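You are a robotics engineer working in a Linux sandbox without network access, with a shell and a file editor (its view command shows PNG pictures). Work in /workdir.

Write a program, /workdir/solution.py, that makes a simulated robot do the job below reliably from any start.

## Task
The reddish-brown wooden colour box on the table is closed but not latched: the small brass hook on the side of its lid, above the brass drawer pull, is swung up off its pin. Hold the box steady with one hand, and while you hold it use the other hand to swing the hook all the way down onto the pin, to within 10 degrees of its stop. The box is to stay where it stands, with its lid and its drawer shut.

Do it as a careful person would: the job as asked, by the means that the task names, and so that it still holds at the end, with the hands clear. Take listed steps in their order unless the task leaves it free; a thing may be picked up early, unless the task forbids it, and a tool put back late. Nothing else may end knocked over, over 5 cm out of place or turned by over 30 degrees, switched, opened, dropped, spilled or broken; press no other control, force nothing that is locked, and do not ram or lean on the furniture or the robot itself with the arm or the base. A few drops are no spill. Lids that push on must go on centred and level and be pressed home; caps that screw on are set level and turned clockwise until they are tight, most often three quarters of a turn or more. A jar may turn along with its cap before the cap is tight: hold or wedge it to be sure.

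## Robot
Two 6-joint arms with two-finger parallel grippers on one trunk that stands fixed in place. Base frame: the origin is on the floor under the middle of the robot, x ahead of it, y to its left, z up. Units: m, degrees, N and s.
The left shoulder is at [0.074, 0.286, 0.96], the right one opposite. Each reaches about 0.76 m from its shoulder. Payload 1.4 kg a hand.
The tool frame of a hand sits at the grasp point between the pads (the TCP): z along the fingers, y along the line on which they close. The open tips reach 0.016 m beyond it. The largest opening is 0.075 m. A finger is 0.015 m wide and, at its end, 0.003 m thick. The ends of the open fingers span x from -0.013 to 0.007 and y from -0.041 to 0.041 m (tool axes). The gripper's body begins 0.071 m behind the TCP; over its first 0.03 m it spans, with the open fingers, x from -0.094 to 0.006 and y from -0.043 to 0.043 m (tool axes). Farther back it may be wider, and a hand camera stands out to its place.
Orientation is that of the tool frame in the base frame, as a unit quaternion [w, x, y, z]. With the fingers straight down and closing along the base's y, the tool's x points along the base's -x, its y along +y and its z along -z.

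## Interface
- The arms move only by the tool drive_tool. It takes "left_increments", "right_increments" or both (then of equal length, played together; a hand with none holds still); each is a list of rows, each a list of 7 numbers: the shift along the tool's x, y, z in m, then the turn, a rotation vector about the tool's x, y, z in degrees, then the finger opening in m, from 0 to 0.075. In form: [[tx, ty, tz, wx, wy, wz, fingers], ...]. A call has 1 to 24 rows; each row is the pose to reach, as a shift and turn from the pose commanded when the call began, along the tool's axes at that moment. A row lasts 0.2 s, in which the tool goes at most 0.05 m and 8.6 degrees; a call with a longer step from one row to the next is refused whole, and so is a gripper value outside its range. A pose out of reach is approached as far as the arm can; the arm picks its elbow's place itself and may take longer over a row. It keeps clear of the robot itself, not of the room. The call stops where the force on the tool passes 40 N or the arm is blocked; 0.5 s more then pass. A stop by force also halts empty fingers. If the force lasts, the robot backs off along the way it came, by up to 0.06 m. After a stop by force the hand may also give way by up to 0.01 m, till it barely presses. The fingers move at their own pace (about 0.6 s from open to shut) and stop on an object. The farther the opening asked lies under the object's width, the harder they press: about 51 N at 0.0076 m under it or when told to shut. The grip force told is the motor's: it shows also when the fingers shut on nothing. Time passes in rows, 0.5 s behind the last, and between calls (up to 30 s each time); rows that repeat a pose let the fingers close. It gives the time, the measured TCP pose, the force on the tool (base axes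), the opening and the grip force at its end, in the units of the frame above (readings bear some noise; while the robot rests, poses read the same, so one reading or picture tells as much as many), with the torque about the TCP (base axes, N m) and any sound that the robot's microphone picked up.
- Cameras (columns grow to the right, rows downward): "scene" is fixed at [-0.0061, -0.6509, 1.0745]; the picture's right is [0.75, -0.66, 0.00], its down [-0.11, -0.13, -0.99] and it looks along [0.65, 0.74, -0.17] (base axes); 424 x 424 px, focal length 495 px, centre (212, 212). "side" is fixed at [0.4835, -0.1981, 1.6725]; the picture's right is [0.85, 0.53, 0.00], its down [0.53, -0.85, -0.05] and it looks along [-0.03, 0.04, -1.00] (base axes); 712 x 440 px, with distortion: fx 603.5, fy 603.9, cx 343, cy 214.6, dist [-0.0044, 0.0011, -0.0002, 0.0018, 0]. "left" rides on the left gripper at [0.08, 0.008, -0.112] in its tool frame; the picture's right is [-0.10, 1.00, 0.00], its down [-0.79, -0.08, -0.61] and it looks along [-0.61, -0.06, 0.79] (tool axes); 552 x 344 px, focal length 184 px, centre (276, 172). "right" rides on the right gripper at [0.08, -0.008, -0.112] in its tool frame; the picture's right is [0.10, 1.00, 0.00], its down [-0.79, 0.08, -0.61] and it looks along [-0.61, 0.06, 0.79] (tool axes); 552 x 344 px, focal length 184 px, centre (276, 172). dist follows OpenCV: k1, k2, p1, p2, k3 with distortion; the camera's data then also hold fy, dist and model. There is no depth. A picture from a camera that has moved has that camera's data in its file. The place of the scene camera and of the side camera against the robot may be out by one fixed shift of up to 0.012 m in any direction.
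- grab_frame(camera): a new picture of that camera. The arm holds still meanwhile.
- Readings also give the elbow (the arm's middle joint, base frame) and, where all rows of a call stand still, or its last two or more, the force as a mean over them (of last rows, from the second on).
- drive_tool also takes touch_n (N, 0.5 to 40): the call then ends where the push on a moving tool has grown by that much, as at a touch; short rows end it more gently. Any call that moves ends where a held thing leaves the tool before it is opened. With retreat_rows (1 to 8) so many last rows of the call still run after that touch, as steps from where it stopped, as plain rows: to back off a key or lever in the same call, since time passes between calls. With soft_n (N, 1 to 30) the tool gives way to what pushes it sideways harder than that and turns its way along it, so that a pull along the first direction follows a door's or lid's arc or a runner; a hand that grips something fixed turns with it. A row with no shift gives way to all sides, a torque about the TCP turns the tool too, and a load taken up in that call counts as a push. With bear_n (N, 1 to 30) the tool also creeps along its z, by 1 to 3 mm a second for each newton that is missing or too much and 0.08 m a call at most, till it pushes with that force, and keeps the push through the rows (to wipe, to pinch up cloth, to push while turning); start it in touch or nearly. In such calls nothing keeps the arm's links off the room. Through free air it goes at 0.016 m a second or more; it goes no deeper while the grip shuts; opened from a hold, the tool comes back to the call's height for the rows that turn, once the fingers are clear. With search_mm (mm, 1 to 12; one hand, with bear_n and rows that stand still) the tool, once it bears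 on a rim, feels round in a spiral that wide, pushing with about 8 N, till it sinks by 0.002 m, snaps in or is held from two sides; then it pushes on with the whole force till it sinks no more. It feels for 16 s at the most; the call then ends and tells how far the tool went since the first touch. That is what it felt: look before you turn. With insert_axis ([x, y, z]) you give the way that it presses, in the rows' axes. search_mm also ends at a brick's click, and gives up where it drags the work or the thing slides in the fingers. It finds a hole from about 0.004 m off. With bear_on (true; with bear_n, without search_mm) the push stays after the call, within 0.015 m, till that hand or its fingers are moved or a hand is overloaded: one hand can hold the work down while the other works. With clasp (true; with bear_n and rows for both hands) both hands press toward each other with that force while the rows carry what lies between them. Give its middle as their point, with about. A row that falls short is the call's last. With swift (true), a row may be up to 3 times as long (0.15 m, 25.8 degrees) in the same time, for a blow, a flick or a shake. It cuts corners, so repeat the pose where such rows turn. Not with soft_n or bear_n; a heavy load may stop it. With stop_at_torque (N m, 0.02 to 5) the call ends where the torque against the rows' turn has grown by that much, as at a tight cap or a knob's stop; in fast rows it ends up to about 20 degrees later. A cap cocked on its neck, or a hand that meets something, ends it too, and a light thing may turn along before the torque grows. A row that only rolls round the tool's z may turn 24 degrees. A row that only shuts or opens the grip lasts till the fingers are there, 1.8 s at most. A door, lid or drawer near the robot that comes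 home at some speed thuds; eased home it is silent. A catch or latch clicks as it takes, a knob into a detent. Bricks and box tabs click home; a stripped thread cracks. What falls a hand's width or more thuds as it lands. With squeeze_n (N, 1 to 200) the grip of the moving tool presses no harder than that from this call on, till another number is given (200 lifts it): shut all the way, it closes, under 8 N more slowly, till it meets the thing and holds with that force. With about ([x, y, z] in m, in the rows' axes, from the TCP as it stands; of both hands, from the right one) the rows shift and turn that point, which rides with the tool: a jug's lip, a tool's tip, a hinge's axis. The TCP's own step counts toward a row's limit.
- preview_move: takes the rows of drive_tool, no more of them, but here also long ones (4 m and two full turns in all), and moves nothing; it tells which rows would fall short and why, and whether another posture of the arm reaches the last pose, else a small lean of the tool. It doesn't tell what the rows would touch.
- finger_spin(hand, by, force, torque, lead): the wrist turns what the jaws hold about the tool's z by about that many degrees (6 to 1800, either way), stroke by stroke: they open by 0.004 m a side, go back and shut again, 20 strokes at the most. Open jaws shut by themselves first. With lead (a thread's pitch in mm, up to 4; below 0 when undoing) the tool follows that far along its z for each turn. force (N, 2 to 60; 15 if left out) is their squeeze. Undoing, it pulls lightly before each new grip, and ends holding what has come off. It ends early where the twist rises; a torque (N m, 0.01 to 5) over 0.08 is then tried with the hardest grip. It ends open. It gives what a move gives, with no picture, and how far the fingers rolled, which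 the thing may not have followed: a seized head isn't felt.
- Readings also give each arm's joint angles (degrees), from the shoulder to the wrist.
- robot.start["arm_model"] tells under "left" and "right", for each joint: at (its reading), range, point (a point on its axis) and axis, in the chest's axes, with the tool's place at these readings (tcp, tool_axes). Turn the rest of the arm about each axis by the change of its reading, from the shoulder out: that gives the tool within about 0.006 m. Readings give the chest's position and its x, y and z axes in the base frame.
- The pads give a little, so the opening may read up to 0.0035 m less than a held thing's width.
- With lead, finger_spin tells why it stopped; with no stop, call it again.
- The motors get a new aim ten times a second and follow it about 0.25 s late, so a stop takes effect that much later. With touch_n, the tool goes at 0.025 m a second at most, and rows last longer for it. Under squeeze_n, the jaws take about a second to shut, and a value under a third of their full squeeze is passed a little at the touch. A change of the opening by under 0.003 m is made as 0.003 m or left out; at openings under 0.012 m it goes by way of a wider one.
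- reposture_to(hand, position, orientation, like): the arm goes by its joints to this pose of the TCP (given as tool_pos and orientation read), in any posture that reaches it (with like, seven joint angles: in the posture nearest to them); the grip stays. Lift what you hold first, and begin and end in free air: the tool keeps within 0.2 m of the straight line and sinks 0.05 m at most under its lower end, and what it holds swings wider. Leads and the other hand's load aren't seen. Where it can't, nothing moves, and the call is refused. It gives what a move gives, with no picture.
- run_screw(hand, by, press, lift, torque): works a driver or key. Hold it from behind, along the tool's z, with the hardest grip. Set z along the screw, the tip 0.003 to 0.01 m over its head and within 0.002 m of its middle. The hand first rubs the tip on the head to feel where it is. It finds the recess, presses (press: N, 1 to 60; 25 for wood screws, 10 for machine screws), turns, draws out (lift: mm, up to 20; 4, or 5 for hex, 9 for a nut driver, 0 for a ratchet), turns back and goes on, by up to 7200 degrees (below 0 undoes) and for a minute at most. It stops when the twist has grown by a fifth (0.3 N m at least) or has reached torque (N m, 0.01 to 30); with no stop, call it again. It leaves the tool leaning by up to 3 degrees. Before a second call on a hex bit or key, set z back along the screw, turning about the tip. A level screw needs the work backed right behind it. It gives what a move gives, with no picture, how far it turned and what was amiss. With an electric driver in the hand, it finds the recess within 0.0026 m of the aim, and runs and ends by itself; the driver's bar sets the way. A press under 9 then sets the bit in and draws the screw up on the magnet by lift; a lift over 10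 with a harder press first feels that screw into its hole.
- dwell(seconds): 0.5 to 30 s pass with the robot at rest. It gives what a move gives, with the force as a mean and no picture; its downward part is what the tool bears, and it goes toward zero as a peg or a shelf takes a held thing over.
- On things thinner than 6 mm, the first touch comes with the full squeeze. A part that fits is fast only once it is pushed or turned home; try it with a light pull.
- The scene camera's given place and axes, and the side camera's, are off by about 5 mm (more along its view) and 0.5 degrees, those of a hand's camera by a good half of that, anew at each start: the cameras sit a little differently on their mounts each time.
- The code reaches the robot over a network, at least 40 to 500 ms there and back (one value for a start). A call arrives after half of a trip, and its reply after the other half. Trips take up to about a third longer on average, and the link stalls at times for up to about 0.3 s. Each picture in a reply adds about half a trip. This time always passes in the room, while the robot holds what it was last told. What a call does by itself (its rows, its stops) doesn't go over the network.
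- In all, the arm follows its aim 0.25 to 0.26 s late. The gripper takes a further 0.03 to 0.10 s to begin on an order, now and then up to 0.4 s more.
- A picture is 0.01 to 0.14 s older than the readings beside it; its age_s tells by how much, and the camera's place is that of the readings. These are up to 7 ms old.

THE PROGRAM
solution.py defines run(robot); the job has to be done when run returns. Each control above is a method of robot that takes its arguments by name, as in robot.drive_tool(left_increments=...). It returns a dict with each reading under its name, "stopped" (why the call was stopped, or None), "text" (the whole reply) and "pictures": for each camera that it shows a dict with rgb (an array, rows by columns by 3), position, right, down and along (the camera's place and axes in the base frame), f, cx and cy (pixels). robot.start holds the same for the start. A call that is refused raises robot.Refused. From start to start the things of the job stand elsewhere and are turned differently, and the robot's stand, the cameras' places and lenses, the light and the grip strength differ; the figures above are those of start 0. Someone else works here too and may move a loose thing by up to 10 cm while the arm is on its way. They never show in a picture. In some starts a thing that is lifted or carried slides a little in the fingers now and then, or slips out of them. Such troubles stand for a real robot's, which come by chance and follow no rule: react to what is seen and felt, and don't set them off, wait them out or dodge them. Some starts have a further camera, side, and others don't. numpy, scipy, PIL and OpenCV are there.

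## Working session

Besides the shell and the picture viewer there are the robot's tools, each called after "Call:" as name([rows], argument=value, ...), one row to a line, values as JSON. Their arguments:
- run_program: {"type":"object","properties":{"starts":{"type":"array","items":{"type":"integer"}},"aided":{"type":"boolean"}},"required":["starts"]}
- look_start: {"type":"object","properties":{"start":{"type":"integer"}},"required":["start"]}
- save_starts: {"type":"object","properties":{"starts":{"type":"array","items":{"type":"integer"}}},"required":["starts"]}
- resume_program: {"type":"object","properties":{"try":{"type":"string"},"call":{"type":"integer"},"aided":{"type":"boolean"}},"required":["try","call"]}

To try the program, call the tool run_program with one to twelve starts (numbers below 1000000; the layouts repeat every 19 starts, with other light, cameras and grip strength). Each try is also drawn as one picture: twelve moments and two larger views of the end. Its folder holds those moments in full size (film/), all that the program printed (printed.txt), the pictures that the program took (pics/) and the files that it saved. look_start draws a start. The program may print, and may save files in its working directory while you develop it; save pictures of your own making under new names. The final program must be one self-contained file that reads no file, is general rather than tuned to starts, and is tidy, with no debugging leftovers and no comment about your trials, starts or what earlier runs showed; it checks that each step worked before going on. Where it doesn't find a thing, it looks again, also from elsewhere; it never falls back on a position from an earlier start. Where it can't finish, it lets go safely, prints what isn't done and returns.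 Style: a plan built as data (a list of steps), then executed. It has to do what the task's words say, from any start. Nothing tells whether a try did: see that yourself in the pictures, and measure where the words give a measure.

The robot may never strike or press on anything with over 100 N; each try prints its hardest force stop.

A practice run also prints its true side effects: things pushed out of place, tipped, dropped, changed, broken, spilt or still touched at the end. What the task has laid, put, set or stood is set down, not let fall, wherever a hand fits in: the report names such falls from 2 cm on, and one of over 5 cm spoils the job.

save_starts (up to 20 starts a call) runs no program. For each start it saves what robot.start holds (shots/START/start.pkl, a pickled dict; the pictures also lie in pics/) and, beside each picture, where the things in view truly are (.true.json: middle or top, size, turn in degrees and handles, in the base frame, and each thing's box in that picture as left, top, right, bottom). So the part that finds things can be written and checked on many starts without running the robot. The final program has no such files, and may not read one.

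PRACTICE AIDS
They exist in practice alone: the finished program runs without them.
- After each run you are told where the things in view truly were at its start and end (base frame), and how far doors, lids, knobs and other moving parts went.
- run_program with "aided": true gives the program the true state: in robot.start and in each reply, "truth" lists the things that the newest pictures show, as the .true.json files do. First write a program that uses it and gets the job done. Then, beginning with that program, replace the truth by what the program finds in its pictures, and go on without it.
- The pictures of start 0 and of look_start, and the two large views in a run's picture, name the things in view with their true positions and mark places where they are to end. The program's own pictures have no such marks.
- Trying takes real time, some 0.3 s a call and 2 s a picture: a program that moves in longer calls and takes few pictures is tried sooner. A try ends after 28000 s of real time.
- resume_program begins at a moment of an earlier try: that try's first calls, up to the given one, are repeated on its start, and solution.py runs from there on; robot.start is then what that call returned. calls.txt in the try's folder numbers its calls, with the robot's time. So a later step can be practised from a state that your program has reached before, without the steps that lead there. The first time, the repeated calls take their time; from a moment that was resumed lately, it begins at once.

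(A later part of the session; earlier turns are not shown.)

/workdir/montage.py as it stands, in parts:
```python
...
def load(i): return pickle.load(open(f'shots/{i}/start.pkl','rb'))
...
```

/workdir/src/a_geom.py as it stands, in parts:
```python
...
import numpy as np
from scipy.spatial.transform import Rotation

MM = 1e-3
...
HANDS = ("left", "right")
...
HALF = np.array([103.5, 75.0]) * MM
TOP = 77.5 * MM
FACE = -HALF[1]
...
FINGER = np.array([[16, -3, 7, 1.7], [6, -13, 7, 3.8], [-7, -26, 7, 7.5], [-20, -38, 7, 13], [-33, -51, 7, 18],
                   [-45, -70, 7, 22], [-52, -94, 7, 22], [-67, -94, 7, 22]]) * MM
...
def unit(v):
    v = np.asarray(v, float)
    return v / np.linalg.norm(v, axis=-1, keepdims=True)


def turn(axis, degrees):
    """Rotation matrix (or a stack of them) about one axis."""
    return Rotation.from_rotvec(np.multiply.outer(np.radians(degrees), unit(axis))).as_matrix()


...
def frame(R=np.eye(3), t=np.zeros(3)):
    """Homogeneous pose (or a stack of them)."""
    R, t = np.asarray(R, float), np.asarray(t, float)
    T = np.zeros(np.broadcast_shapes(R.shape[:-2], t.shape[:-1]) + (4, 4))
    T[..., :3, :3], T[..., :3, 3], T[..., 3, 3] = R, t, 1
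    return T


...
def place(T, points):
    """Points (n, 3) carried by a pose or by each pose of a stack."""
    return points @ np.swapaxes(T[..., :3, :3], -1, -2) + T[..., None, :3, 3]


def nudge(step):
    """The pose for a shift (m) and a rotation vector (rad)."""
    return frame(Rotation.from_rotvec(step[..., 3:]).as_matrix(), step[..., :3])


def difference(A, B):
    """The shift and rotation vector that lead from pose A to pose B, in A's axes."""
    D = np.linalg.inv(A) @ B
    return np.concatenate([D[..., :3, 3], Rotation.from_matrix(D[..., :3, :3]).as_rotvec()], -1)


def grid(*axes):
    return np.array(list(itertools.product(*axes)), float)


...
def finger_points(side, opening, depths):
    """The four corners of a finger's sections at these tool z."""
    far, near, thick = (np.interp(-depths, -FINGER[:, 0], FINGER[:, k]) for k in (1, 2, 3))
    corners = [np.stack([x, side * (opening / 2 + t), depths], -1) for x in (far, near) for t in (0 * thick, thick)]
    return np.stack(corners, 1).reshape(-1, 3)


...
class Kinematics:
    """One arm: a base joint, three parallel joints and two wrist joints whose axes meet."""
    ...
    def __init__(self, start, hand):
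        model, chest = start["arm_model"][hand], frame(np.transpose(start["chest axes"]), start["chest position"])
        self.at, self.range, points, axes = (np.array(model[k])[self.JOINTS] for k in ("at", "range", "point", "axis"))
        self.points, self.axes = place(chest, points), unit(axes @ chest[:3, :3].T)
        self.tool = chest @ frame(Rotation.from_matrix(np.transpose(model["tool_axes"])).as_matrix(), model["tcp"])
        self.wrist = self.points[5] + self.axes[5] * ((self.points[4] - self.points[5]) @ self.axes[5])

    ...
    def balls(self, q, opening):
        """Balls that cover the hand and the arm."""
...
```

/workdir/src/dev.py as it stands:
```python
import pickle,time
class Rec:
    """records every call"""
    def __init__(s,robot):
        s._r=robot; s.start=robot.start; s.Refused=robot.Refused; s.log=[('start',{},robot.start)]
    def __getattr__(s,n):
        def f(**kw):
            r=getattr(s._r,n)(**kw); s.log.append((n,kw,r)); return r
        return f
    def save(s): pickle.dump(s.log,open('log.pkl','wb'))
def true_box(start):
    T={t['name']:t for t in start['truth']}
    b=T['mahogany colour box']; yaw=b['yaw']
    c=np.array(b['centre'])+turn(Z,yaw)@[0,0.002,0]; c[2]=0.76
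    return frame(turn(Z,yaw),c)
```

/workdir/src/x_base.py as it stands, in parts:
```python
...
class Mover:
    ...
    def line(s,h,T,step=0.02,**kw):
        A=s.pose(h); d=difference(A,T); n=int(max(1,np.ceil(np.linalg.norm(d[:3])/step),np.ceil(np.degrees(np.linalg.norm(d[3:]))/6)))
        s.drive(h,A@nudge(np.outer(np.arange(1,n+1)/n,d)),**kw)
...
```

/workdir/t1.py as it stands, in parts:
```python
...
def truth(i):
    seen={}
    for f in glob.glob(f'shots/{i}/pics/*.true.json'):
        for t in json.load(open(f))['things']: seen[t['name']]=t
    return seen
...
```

View /workdir/dbg/a.png

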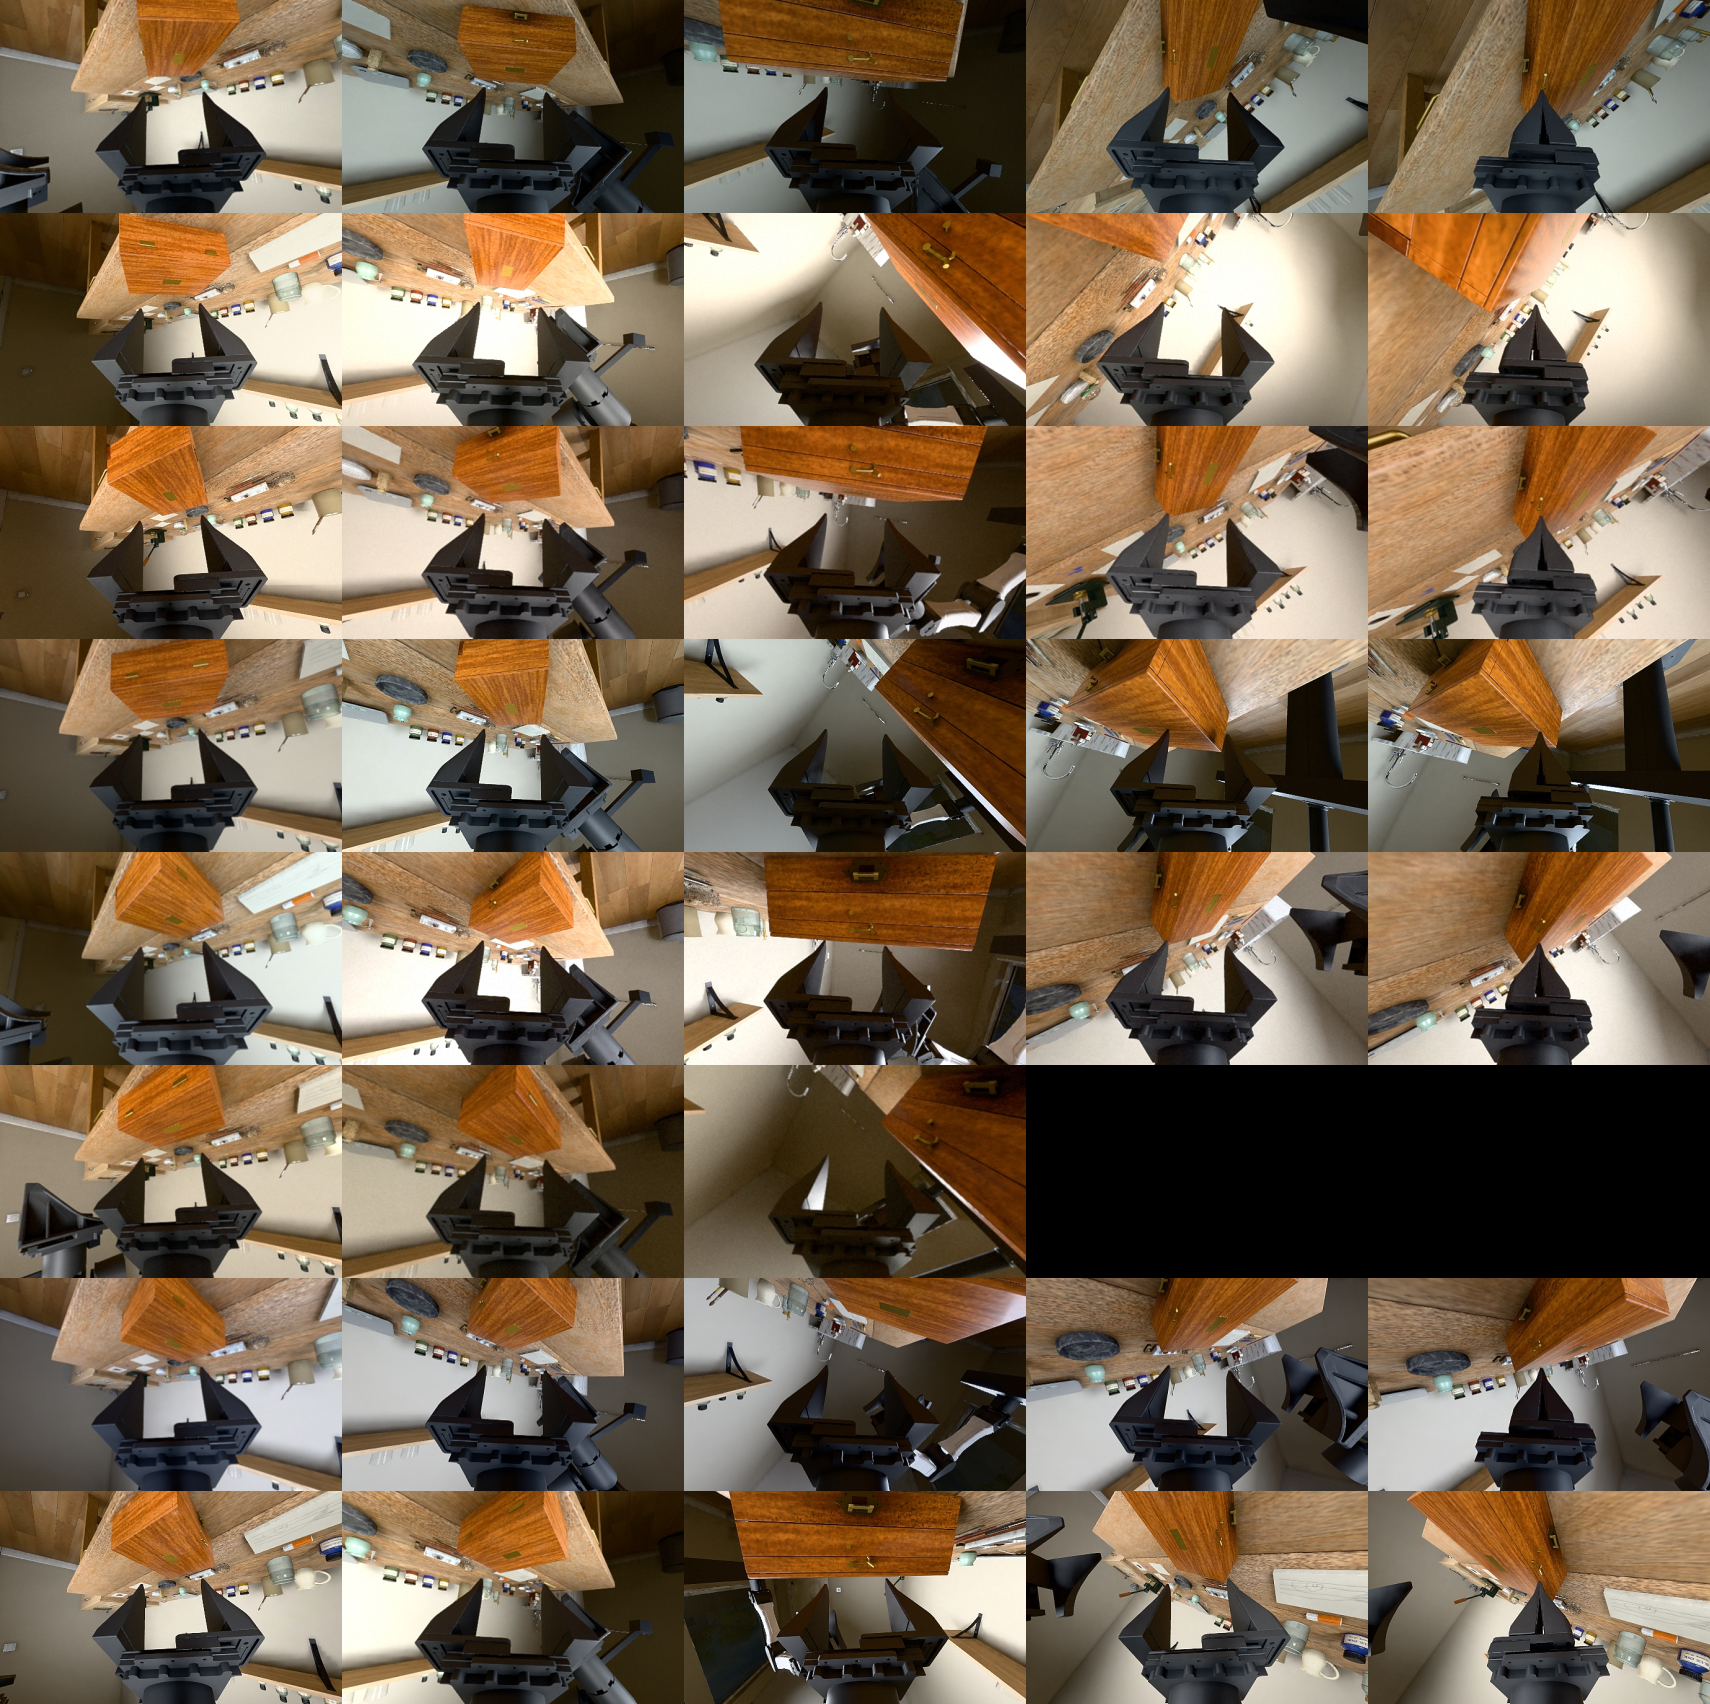

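View /workdir/dbg/b.png

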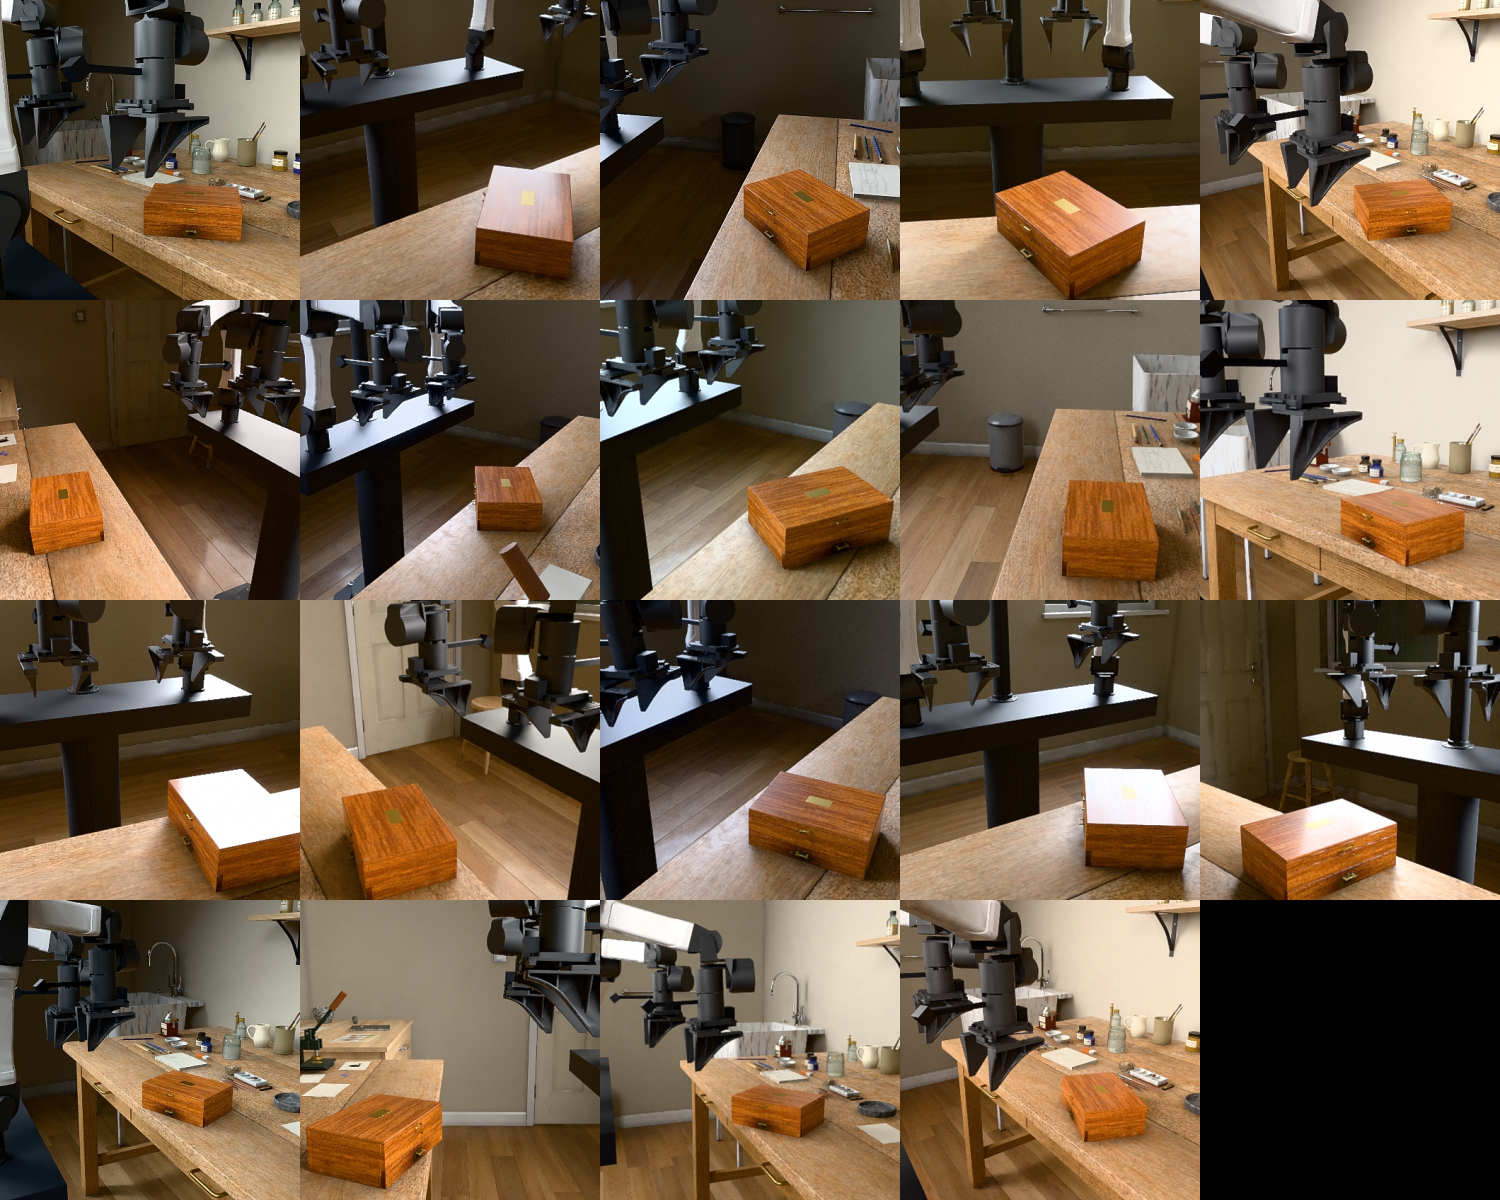

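View /workdir/dbg/c.png

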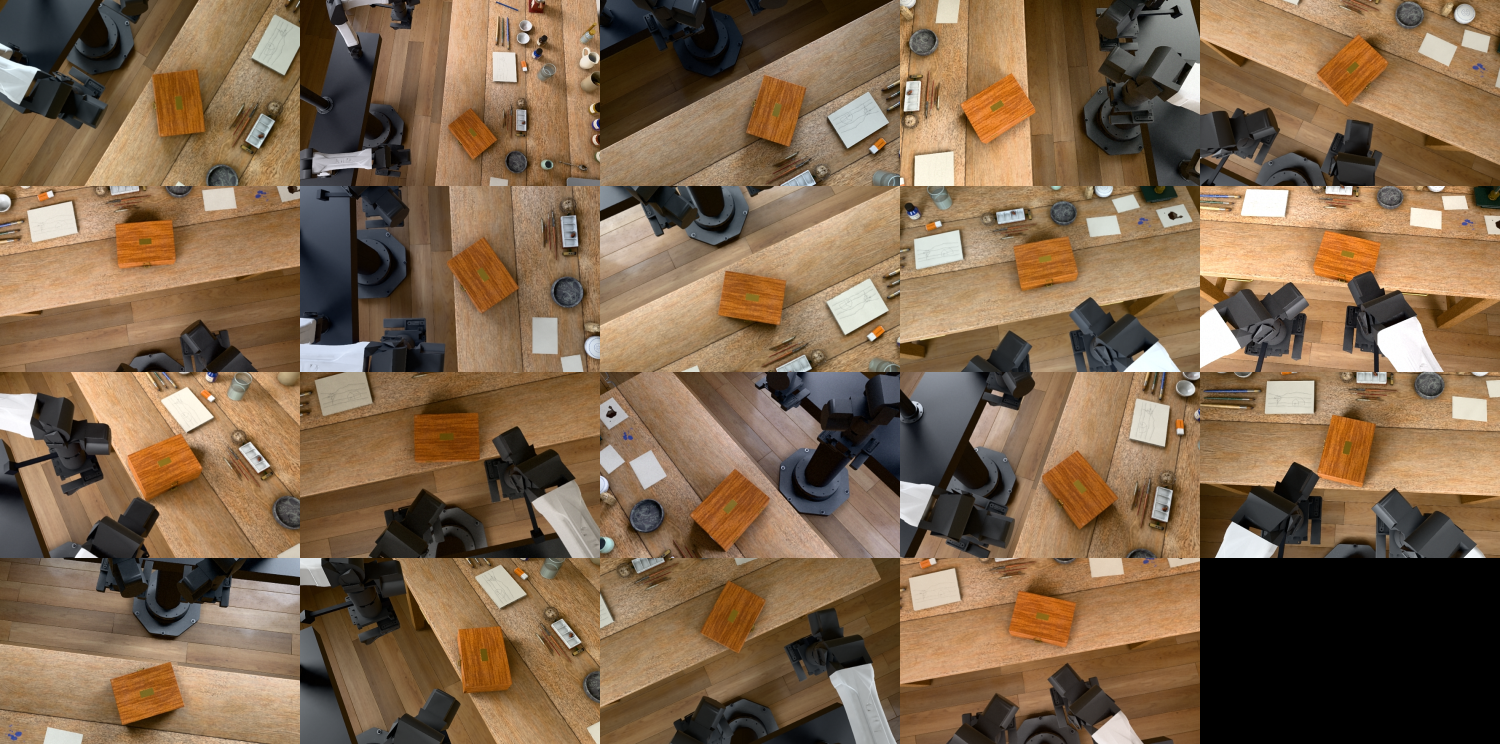

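```bash
cd /workdir; cat > src/b_view.py <<'E'


# ---------------------------------------------------------------- pictures
class View:
    """One picture with its camera. Pixels that the robot covers are not used."""

    def __init__(self, picture):
        self.rgb = np.asarray(picture["rgb"], np.float32)
        axes = np.stack([picture[k] for k in ("right", "down", "along")], 1)
        self.pose = frame(Rotation.from_matrix(axes).as_matrix(), picture["position"])
        self.focal = np.array([picture["f"], picture.get("fy", picture["f"])], float)
        self.centre = np.array([picture["cx"], picture["cy"]], float) - 0.5
        self.dist = np.array(picture.get("dist", np.zeros(5)), float)
        self.free = np.ones(self.rgb.shape[:2], np.float32)

    def project(self, points):
        """Pixels of points in the camera's frame; those behind it land far outside."""
        depth = points[..., 2:3]
        p = np.clip(points[..., :2] / np.maximum(depth, 1e-3), -4, 4)
        if self.dist.any():
            k1, k2, p1, p2, k3 = self.dist
            r2 = np.minimum((p * p).sum(-1, keepdims=True), 1)
            p = p * (1 + r2 * (k1 + r2 * (k2 + r2 * k3)) + 2 * p @ [[p2], [p1]]) + r2 * [p2, p1]
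        return np.where(depth > 1e-3, p * self.focal + self.centre, -1e4)

    @staticmethod
    def sample(image, pixels):
        """The image's values at these pixels, zero outside."""
        flat = np.asarray(pixels, np.float32).reshape(-1, 2)
        rows = np.pad(flat, ((0, -len(flat) % 1024), (0, 0))).reshape(-1, 1024, 2)
        values = cv2.remap(image, rows, None, cv2.INTER_LINEAR).reshape(-1, *image.shape[2:])
        return values[:len(flat)].reshape(pixels.shape[:-1] + image.shape[2:])

    def cover(self, points, margin):
        """Rules out the hull of points in the camera's frame."""
        points = points[points[:, 2] > 0.01]
        if len(points) > 2:
            hull = cv2.convexHull(np.round(self.project(points)).astype(np.int32))
            cv2.fillConvexPoly(self.free, hull, 0)
            cv2.polylines(self.free, [hull], True, 0, 2 * margin)

    def cover_balls(self, balls):
        """Rules out balls in the base frame."""
        shell = unit(grid(*[(-1, -0.4, 0.4, 1)] * 3))
        for centre, radius in zip(place(np.linalg.inv(self.pose), balls[:, :3]), balls[:, 3]):
            self.cover(centre + radius * shell, 2)

    def cover_own_hand(self, mount, opening):
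        """Rules out the hand that carries the camera, which sits at mount in the tool frame."""
        to_camera = np.linalg.inv(mount)
        for side in (-1, 1):
            for depths in zip(FINGER[:-1, 0], FINGER[1:, 0]):
                self.cover(place(to_camera, finger_points(side, opening, np.array(depths))), 3)
        self.cover(place(to_camera, grid((-0.1, 0.01), (-0.06, 0.06), (-0.06, -0.13))), 3)


def redness(rgb):
    """High on the box's wood, lower on brass, on the table and on all else."""
    return np.log((rgb[..., 0] + 6) / (rgb[..., 1] + 6))


def ramp(value, low, high):
    return np.clip((value - low) / (high - low), 0, 1)


# ---------------------------------------------------------------- fitting the box to a picture
OUTLINE, CREASE, SEAM, BRASS = range(4)


def rectangle(middle, a, b):
    corners = [middle + i * a + j * b for i, j in ((-1, -1), (1, -1), (1, 1), (-1, 1))]
    return [(p, q, (p + q) / 2 - middle) for p, q in zip(corners, corners[1:] + corners[:1])]


def box_lines(eye, front_known):
    """The lines of the box that show from this point of its frame: ends, a direction away from the wood, kind."""
    size, middle = np.r_[HALF, TOP / 2], TOP / 2 * Z
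    faces = [sign * axis for axis in (X, Y, Z) for sign in (-1, 1)]

    def shows(face, least=0.0):
        return unit(eye - middle - face * size) @ face > least

    lines = []
    for a, b in itertools.permutations(faces, 2):
        along = np.cross(a, b)
        if along.any() and shows(a) and not (shows(b) and along.sum() < 0):
            centre = middle + (a + b) * size
            lines.append((centre - along * size, centre + along * size, b, CREASE if shows(b) else OUTLINE))
    for face in faces[:4]:
        if shows(face, 0.15):
            along = np.cross(face, Z) * size * 0.95
            heights = SEAMS + ([DRAWER_SEAM] if front_known and face[1] < 0 else [])
            lines += [(face * size + z * Z - along, face * size + z * Z + along, Z, SEAM) for z in heights]
    if shows(Z, 0.2):
        lines += [(p, q, -out, BRASS) for p, q, out in rectangle(TOP * Z, PLATE[0] * X, PLATE[1] * Y)]
    return lines


def edge_pieces(view, box, front_known, length=16):
    """The visible lines of the box (posed in the camera's frame), cut into pieces of about that many pixels."""
    pieces, size = [], np.array(view.free.shape[::-1])
    for p, q, out, kind in box_lines(np.linalg.inv(box)[:3, 3], front_known):
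        points = np.linspace(p, q, 200)
        pixels = view.project(place(box, points))
        inside = np.flatnonzero(((pixels > 1) & (pixels < size - 2)).all(1))
        if len(inside) < 2:
            continue
        run = np.linalg.norm(pixels[inside] - pixels[inside[0]], axis=1)
        if run[-1] > 7:
            cuts = np.linspace(2, run[-1] - 2, max(1, round(run[-1] / length)) + 1)
            ends = p + np.outer(np.interp(cuts, run, inside) / 199, q - p)
            pieces += [(a, b, out, kind) for a, b in zip(ends, ends[1:])]
    return [np.array(column) for column in zip(*pieces)]


def edge_evidence(profiles, kinds):
    """How much each offset along colour profiles (half-pixel steps, wood first) looks like its kind of line."""
    def at(values, shift):
        return values[:, np.clip(np.arange(values.shape[1]) + shift, 0, values.shape[1] - 1)]

    light, red = profiles.sum(-1) / 3 + 10, redness(profiles)
    step = np.linalg.norm(at(profiles, 1) - at(profiles, -1), axis=-1) / np.mean([at(light, k) for k in (-4, 4)], 0)
    drop = np.mean([at(red, -k) - at(red, k) for k in (3, 5, 7)], 0)
    valley = np.minimum(at(light, -3), at(light, 3)) / light - 1
    outline = step * (0.15 + ramp(drop, 0.05, 0.3))
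    return np.choose(kinds[:, None], [outline / 0.15, step / 0.3, np.maximum(valley, 0) / 0.12,
                                      step * ramp(drop, 0.05, 0.2) / 0.15])


def measure_edges(view, box, front_known, reach):
    """For each piece: how it moves in the picture with the box's pose, where it is seen, and how surely."""
    found = edge_pieces(view, box, front_known)
    if not found:
        return np.zeros((0, 6)), np.zeros(0), np.zeros(0), np.zeros(0, int)
    a, b, out, kinds = found
    middle = (a + b) / 2
    first, last, centre = (view.project(place(box, p)) for p in (a, b, middle))
    normal = unit((last - first) @ [[0, 1], [-1, 0]])
    outward = view.project(place(box, middle + 1e-4 * unit(out))) - centre
    normal *= np.where((normal * outward).sum(1, keepdims=True) < 0, -1, 1)
    moved = view.project(place(box @ nudge(1e-5 * np.eye(6)), middle))
    slope = np.einsum("kni,ni->nk", moved - centre, normal) / 1e-5
    offsets = np.arange(-round(5 * reach + 8), round(5 * reach + 8) + 1) / 2
    pixels = np.linspace(first, last, 12, axis=1)[:, None] + offsets[:, None, None] * normal[:, None, None]
    usable = minimum_filter1d(view.sample(view.free, pixels).min(-1), 5) > 0.99
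    evidence = edge_evidence(view.sample(view.rgb, pixels).mean(2), kinds) * usable
    peak = (evidence >= np.roll(evidence, 1, 1)) & (evidence > np.roll(evidence, -1, 1))
    odds = peak * np.minimum(evidence, 2) ** 2 * np.exp(-0.5 * (offsets / reach) ** 2)
    rows, best = np.arange(len(a)), np.clip(odds.argmax(1), 1, len(offsets) - 2)
    before, top, after = (evidence[rows, best + k] for k in (-1, 0, 1))
    seen = offsets[best] + np.clip((after - before) / (4 * (2 * top - before - after) + 1e-9), -0.25, 0.25)
    trust = odds[rows, best] / (odds.sum(1) + 0.25)
    keep = usable[:, len(offsets) // 2] & (np.isin(kinds, (OUTLINE, BRASS)) | (reach < 4))
    DEBUG[:] = [centre[keep], normal[keep], first[keep], last[keep]]
    return slope[keep], seen[keep], trust[keep], kinds[keep]
DEBUG=[]

def fit_box(view, guess, spread, front_known=True, reach=12.0):
    """The box's pose in the camera's frame, its covariance and the share of its lines that were found.

    spread is the covariance of the guess, for a shift and turn in the box's own axes."""
    box, firmness = guess, np.linalg.inv(spread)
    for reach in np.r_[np.geomspace(reach, 1.0, 9), 1.0]:
        slope, seen, trust, kinds = measure_edges(view, box, front_known, reach)
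        pull, step, noise = difference(box, guess), np.zeros(6), max(0.5, reach / 3)
        for _ in range(4):
            weight = trust / (noise ** 2 + (seen - slope @ step) ** 2)
            information = firmness + (slope.T * weight) @ slope
            step = np.linalg.solve(information, firmness @ pull + slope.T @ (weight * seen))
        box = box @ nudge(step)
    hit = (trust > 0.4) & (abs(seen - slope @ step) < 1)
    DEBUG.extend([seen - slope @ step, trust, kinds])
    return box, np.linalg.inv(information), hit.sum() / (len(hit) + 5)


def spread_about(point, shift, degrees):
    """Covariance of a pose that may be shifted by that much and turned by that much about a point of its frame."""
    lever = np.eye(6)
    lever[:3, 3:] = np.cross(point, np.eye(3)).T
    return lever @ np.diag(np.r_[shift * np.ones(3), np.radians(degrees) * np.ones(3)] ** 2) @ lever.T
E
python - <<'E'
import re
s=open('/workdir/src/a_geom.py').read()
s=s.replace("from scipy.spatial.transform import Rotation","from scipy.ndimage import minimum_filter1d\nfrom scipy.spatial.transform import Rotation")
s=s.replace("PIVOT = ","SEAMS = [58 * MM, 73 * MM]\nDRAWER_SEAM = 30 * MM\nPLATE = np.array([18, 10]) * MM\nPIVOT = ",1)
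open('/workdir/src/a_geom.py','w').write(s)
E
cat > lib.py <<'E'
import pickle,glob,sys,os
exec(''.join(open(f).read() for f in sorted(glob.glob('/workdir/src/[a-w]_*.py'))))
np.set_printoptions(precision=2,suppress=True,linewidth=200)
TR=pickle.load(open('/workdir/truth.pkl','rb'))
def tbox(i):
    x,y,z,yaw=TR[i%19]; return frame(turn(Z,yaw),[x,y,z])
def tpose(r,h):
    w,x,y,z=r[h+'_orientation']; return frame(Rotation.from_quat([x,y,z,w]).as_matrix(),r[h+'_tool_pos'])
def shots(run):
    L=pickle.load(open(f'/workdir/runs/{run}/log.pkl','rb')); last=L[0][2]; out=[]
    for n,kw,r in L:
        if n=='grab_frame': out.append((kw['camera'],r['pictures'][kw['camera']],last))
        elif 'left_tool_pos' in r: last=r
    return L[0][2],out
def draw(view,box,sc=2,front=True,dbg=True):
    im=cv2.resize((view.rgb*(0.6+0.4*view.free[...,None])).astype(np.uint8)[:,:,::-1],None,fx=sc,fy=sc,interpolation=cv2.INTER_CUBIC)
    S=lambda p:tuple(int(round(v*16)) for v in ((p+.5)*sc-.5))
    if dbg and len(DEBUG)>4:
        for c,n,f,l,e,t,k in zip(*DEBUG):
            col=(0,255,0) if t>.4 and abs(e)<1 else (0,0,255) if t>.4 else (255,100,0)
            cv2.circle(im,S(c),24,col,-1,cv2.LINE_AA,4)
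    else:
        for p,q,o,k in box_lines(np.linalg.inv(box)[:3,3],front):
            for x in view.project(place(box,np.linspace(p,q,30))):
                if abs(x).max()<2000: cv2.circle(im,S(x),14,(0,255,0),-1,cv2.LINE_AA,4)
    return im
def mont(ims,n,f='dbg/a.png'):
    h=max(i.shape[0] for i in ims); w=max(i.shape[1] for i in ims)
    ims=[np.pad(i,((0,h-i.shape[0]),(0,w-i.shape[1]),(0,0))) for i in ims]
    while len(ims)%n: ims.append(ims[0]*0)
    cv2.imwrite('/workdir/'+f,np.vstack([np.hstack(ims[j:j+n]) for j in range(0,len(ims),n)]))
E
mv src/dev.py src/y_dev.py
cat > t5.py <<'E'
from lib import *
import time
ims=[];res={}
for i in (0,2,3,4,5,7,8,10,11,12,14,16):
    st,S=shots(f'005_start{i}'); K={h:Kinematics(st,h) for h in HANDS}
    for k,(h,p,r) in enumerate(S):
        if h=='scene': continue
        v=View(p); T=tpose(r,h); mount=np.linalg.inv(T)@v.pose
        v.cover_own_hand(mount,r[h+'_gripper_width']); o=HANDS[h=='left']
        v.cover_balls(K[o].balls(np.array(r[o+'_joint angles'])[Kinematics.JOINTS],r[o+'_gripper_width']))
        g=np.linalg.inv(v.pose)@tbox(i); t=time.time()
        wrist=place(np.linalg.inv(tbox(i))@T,np.array([[0,0,-0.1]]))[0]
        B,C,q=fit_box(v,g,spread_about(wrist,0.008,4))
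        Tt=tbox(i)@np.linalg.inv(B)@np.linalg.inv(mount); d=difference(T,Tt)
        print(i,k,h,'q%.2f'%q,d[:3]*1e3,np.degrees(d[3:]),'%.2f'%(time.time()-t))
        res[i,k]=(B,q)
        if i in eval(sys.argv[1]) and k in (0,2,5): ims.append(draw(v,B,1.5)[:330,80:750])
mont(ims,3); pickle.dump(res,open('dbg/fit.pkl','wb'))
E
python t5.py 0,3,7,12
```

```text
0 0 left q0.85 [ -3.78 -16.48  -4.48] [-0.38 -3.79  1.38] 0.17
0 1 right q0.85 [ 0.22 -4.14  2.  ] [0.7  0.9  1.13] 0.19
0 2 right q0.90 [-0.29 -3.17  4.19] [0.68 1.07 1.22] 0.19
0 3 right q0.67 [-3.66 -5.44  3.55] [ 0.73 -0.19  0.45] 0.18
0 4 right q0.69 [-8.17 -5.64  4.48] [0.77 0.28 0.59] 0.18
0 5 right q0.63 [-1.26 -4.27  3.22] [ 0.93 -0.53  0.77] 0.16
2 0 left q0.76 [ 8.08 -0.87  0.07] [0.12 1.06 0.89] 0.15
2 1 right q0.76 [ 4.56  4.31 -2.42] [ 1.3   0.03 -0.19] 0.15
2 2 right q0.87 [ 4.38  5.45 -1.6 ] [1.26 0.28 0.01] 0.21
2 3 right q0.50 [ 4.21 -1.16 -1.05] [-0.52 -0.65 -0.23] 0.16
2 4 right q0.55 [ 1.89  0.43 -0.21] [-0.1  -0.58 -0.48] 0.16
2 5 right q0.54 [ 5.4   1.01 -0.65] [-0.01 -0.99 -0.43] 0.20
3 0 left q0.88 [ 5.21  1.38 -1.46] [0.52 0.55 1.96] 0.17
3 1 right q0.88 [-5.44 13.46 -6.27] [ 0.18 -3.66  1.15] 0.16
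3 2 right q0.28 [-4.64 -2.54 12.55] [-1.5  -4.76  0.78] 0.17
3 3 right q0.63 [7.34 0.4  2.51] [ 0.45 -0.74 -1.35] 0.11
3 4 right q0.33 [-0.27 -6.04  2.85] [ 2.84 -1.12  1.93] 0.14
3 5 right q0.28 [-0.85  4.48 -1.11] [-1.59 -1.82  1.74] 0.16
4 0 left q0.83 [4.02 2.44 8.24] [-0.87  1.91  3.46] 0.18
4 1 right q0.62 [-5.09  1.66 -3.89] [ 0.47 -2.09 -0.42] 0.19
4 2 right q0.86 [-6.48  0.36 -1.24] [-0.16 -1.2  -1.24] 0.19
4 3 right q0.46 [-3.5   0.04 -2.95] [-0.99 -1.19 -0.53] 0.15
4 4 right q0.48 [-4.29  0.08 -2.99] [-1.08 -1.12 -0.61] 0.18
4 5 right q0.59 [-4.62  0.15 -2.65] [-1.1  -1.13 -0.71] 0.21
5 0 left q0.52 [ -6.09  -9.14 -12.91] [-2.81 -2.55  2.46] 0.18
5 1 right q0.57 [ 3.94  7.82 -2.13] [1.3  0.59 0.02] 0.20
5 2 right q0.83 [ 1.56  2.33 -7.64] [-0.42 -2.02  1.48] 0.17
5 3 right q0.76 [ 0.6  -0.42 -6.1 ] [-0.87 -1.82  1.42] 0.17
5 4 right q0.76 [ 0.91 -0.36 -6.2 ] [-0.88 -1.93  1.39] 0.17
5 5 right q0.79 [ 1.11 -0.07 -6.21] [-0.86 -2.    1.4 ] 0.17
7 0 left q0.82 [ 3.77 -0.92 -3.55] [-0.67 -0.59 -1.63] 0.17
7 1 right q0.89 [ 9.49 -0.82 -0.34] [-1.46  1.51  0.31] 0.16
7 2 right q0.73 [12.11  4.13 -5.42] [0.78 0.76 4.81] 0.20
7 3 right q0.80 [ 3.3   0.94 -5.13] [-0.   -1.59  0.57] 0.20
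7 4 right q0.84 [ 4.25  0.47 -6.89] [-0.17 -1.52  0.01] 0.19
7 5 right q0.84 [ 4.23  0.22 -6.86] [-0.1  -1.48 -0.03] 0.19
8 0 left q0.61 [-3.23 -7.16 -1.53] [ 1.2  -2.16  4.81] 0.18
8 1 right q0.54 [5.21 6.51 1.11] [ 0.32  0.51 -0.  ] 0.19
8 2 right q0.82 [ 6.05 -5.03 -8.47] [-2.31 -2.67  0.88] 0.17
10 0 left q0.55 [ 4.46 -0.22  8.63] [2.8  0.87 3.82] 0.21
10 1 right q0.57 [ 8.43 -7.71  5.38] [ 0.76  2.64 -0.76] 0.20
10 2 right q0.95 [11.5  -4.12  3.53] [-0.31  2.56  1.13] 0.22
10 3 right q0.63 [  2.37 -10.04   5.3 ] [1.28 2.39 0.49] 0.18
10 4 right q0.77 [ 3.3  -9.5   5.22] [1.4  2.38 0.51] 0.19
10 5 right q0.84 [ 3.55 -8.91  4.09] [1.6  1.91 0.52] 0.18
11 0 left q0.75 [ 4.04 -3.84 -3.7 ] [-0.21 -0.14 -1.05] 0.18
11 1 right q0.54 [10.27 -6.98  3.21] [0.3  2.42 1.71] 0.21
11 2 right q0.78 [7.95 2.25 6.34] [-1.06  1.27  0.6 ] 0.20
12 0 left q0.64 [ 5.28 -2.7  -5.87] [ 1.4  -0.29 -6.12] 0.23
12 1 right q0.67 [-10.95   8.99 -15.49] [ 1.42 -6.17 -4.37] 0.23
12 2 right q0.20 [-5.31  2.79  0.39] [ 1.73 -0.41  2.99] 0.23
12 3 right q0.80 [ 8.82  7.3  -3.41] [-0.6  -3.32 -5.28] 0.21
12 4 right q0.86 [-5.33 10.32 -8.81] [-0.45 -4.38 -6.47] 0.20
12 5 right q0.80 [ -4.    10.61 -10.97] [-0.3  -4.19 -6.91] 0.24
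14 0 left q0.69 [ 6.36 -0.28  0.28] [ 0.56  1.76 -0.87] 0.23
14 1 right q0.66 [1.34 4.08 2.75] [ 0.23  0.06 -0.28] 0.23
14 2 left q0.94 [ 3.2  -1.7  -3.12] [ 0.68  0.52 -2.54] 0.23
14 3 left q0.65 [ 3.85  1.82 -2.05] [ 0.41  1.52 -2.15] 0.19
14 4 left q0.75 [ 4.31  1.83 -2.31] [ 0.39  1.68 -2.26] 0.16
14 5 left q0.80 [ 0.59  3.25 -0.66] [ 0.59  2.2  -1.94] 0.21
16 0 left q0.67 [4.27 1.6  2.42] [-3.21  1.43  2.92] 0.18
16 1 right q0.64 [  2.46  10.55 -11.86] [-1.08 -3.17  5.36] 0.19
16 2 left q0.49 [2.35 6.45 0.81] [-0.79 -4.84  2.17] 0.19
16 3 left q0.61 [ 4.41  5.02 -3.25] [-1.77  4.19  2.91] 0.16
16 4 left q0.65 [3.07 6.87 0.02] [-1.04  4.12  2.71] 0.18
16 5 left q0.64 [-1.06  6.54  0.74] [-0.79  3.41  3.12] 0.19
```

View /workdir/dbg/a.png

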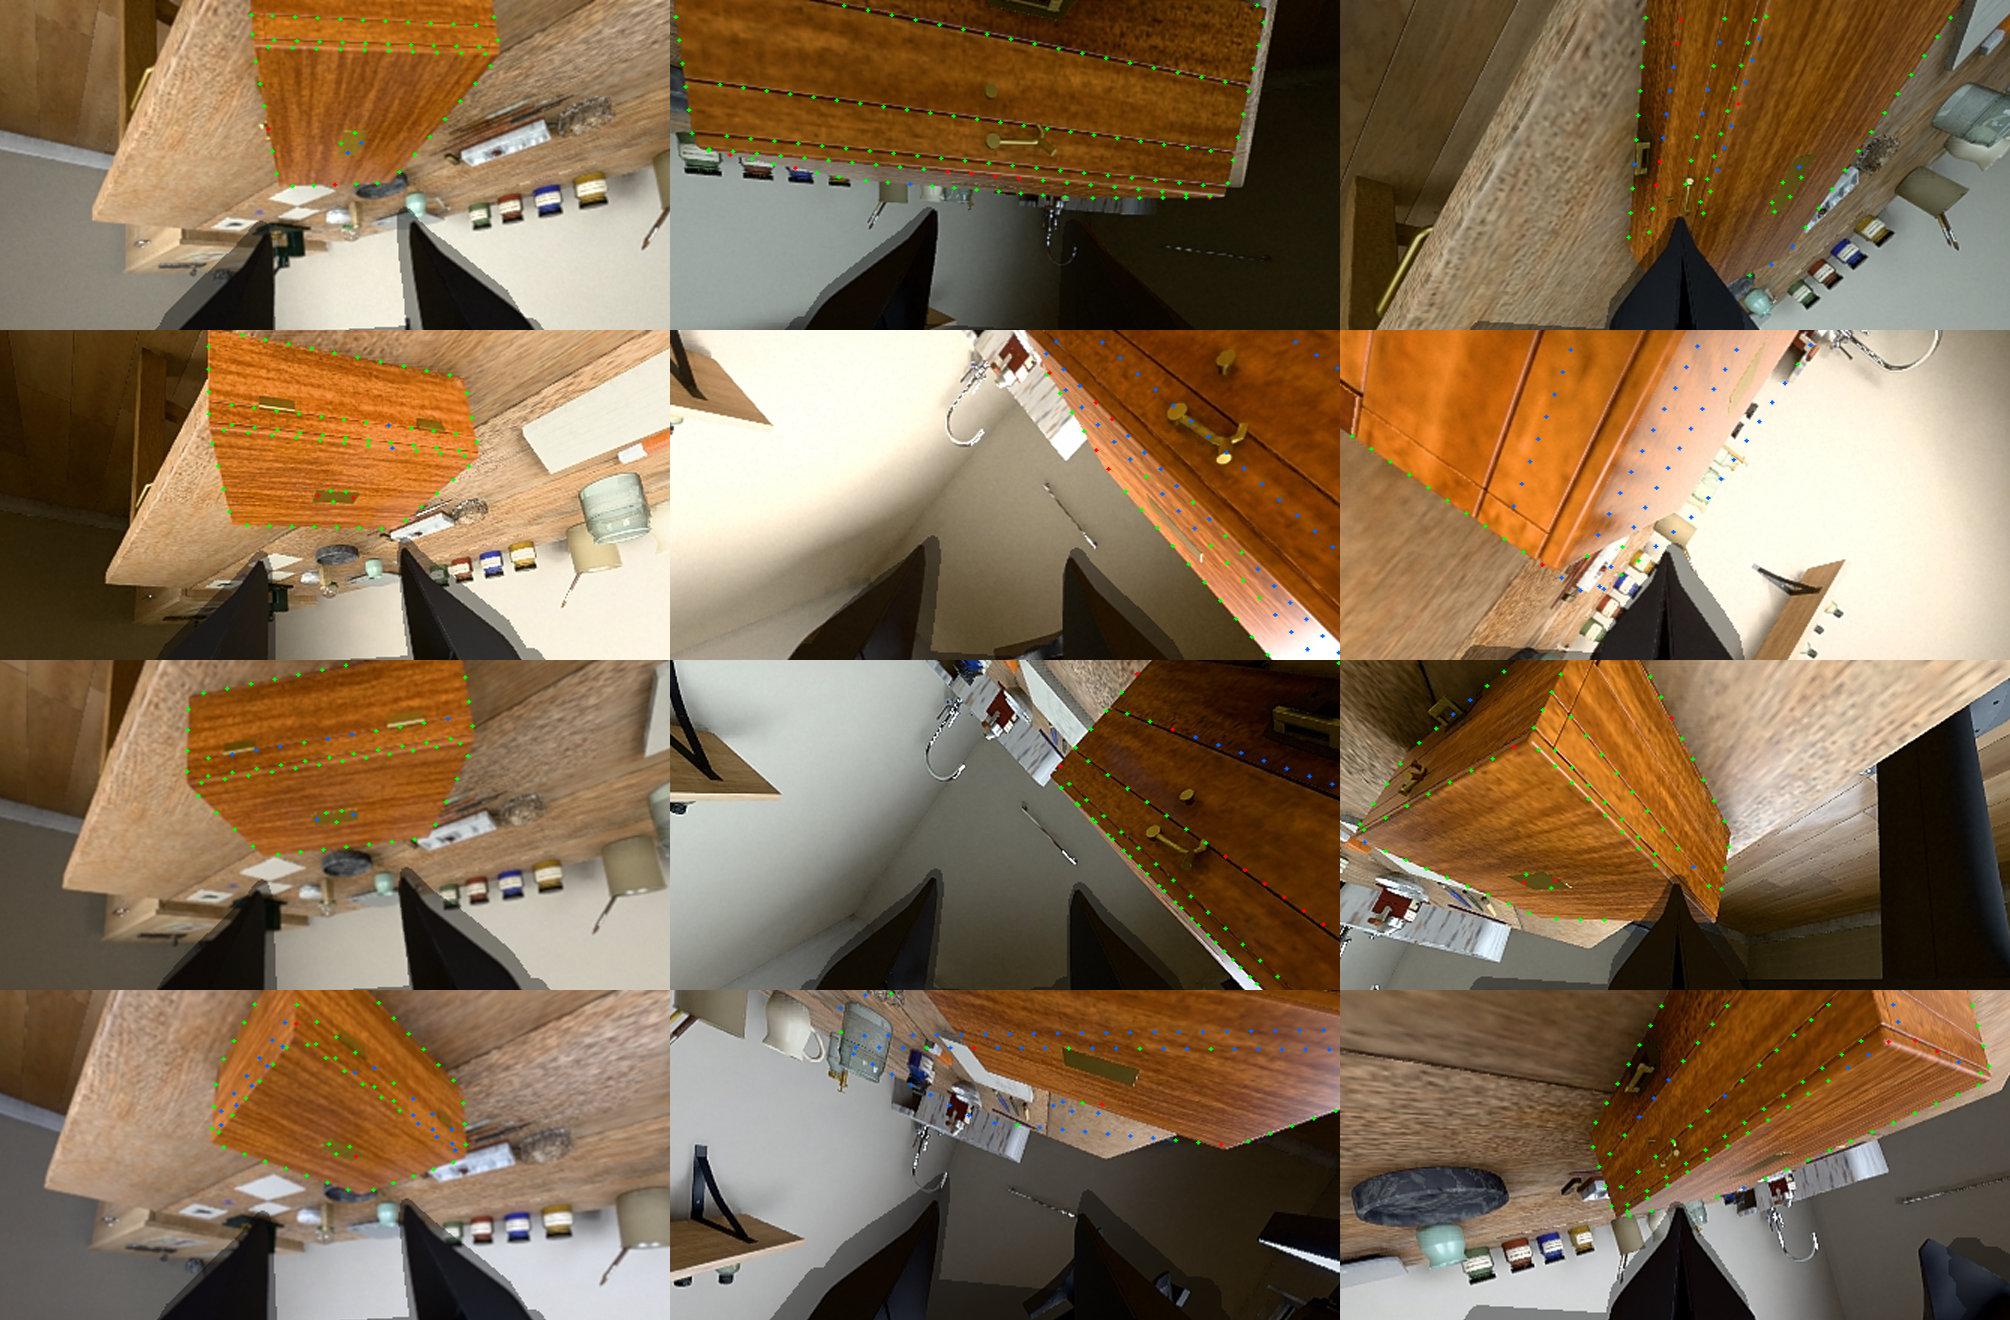

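```bash
cd /workdir; cat > t6.py <<'E'
from lib import *
res=pickle.load(open('dbg/fit.pkl','rb'))
def rect(v,B,org,a,b,ra,rb,sc):
    A,Bb=np.meshgrid(np.arange(ra[0],ra[1],1/sc),np.arange(rb[1],rb[0],-1/sc))
    P=org+A[...,None]*MM*a+Bb[...,None]*MM*b
    px=v.project(P@B[:3,:3].T+B[:3,3]).astype(np.float32)
    im=cv2.remap(v.rgb,px,None,cv2.INTER_CUBIC); im=np.clip(im*(150/np.percentile(im[...,0],70)),0,255).astype(np.uint8)[:,:,::-1].copy()
    for x in range(-(-ra[0]//10)*10,ra[1],10):
        for y in range(-(-rb[0]//10)*10,rb[1],10): cv2.circle(im,(int((x-ra[0])*sc),int((rb[1]-y)*sc)),1 if x else 2,(255,255,0),-1)
    return im
ims=[]
for i in (0,2,4,5,8,10,14):
    st,S=shots(f'005_start{i}'); v=View(S[2][1]); ims.append(rect(v,res[i,2][0],FACE*Y,X,Z,(-30,30),(0,82),5))
for i,k in ((7,4),(7,3),(12,4),(10,5),(14,5)):
    st,S=shots(f'005_start{i}'); v=View(S[k][1]); ims.append(rect(v,res[i,k][0],TOP*Z,X,Y,(-30,30),(-41,41),5))
mont(ims,6)
E
python t6.py
```

```text
(no output)
```

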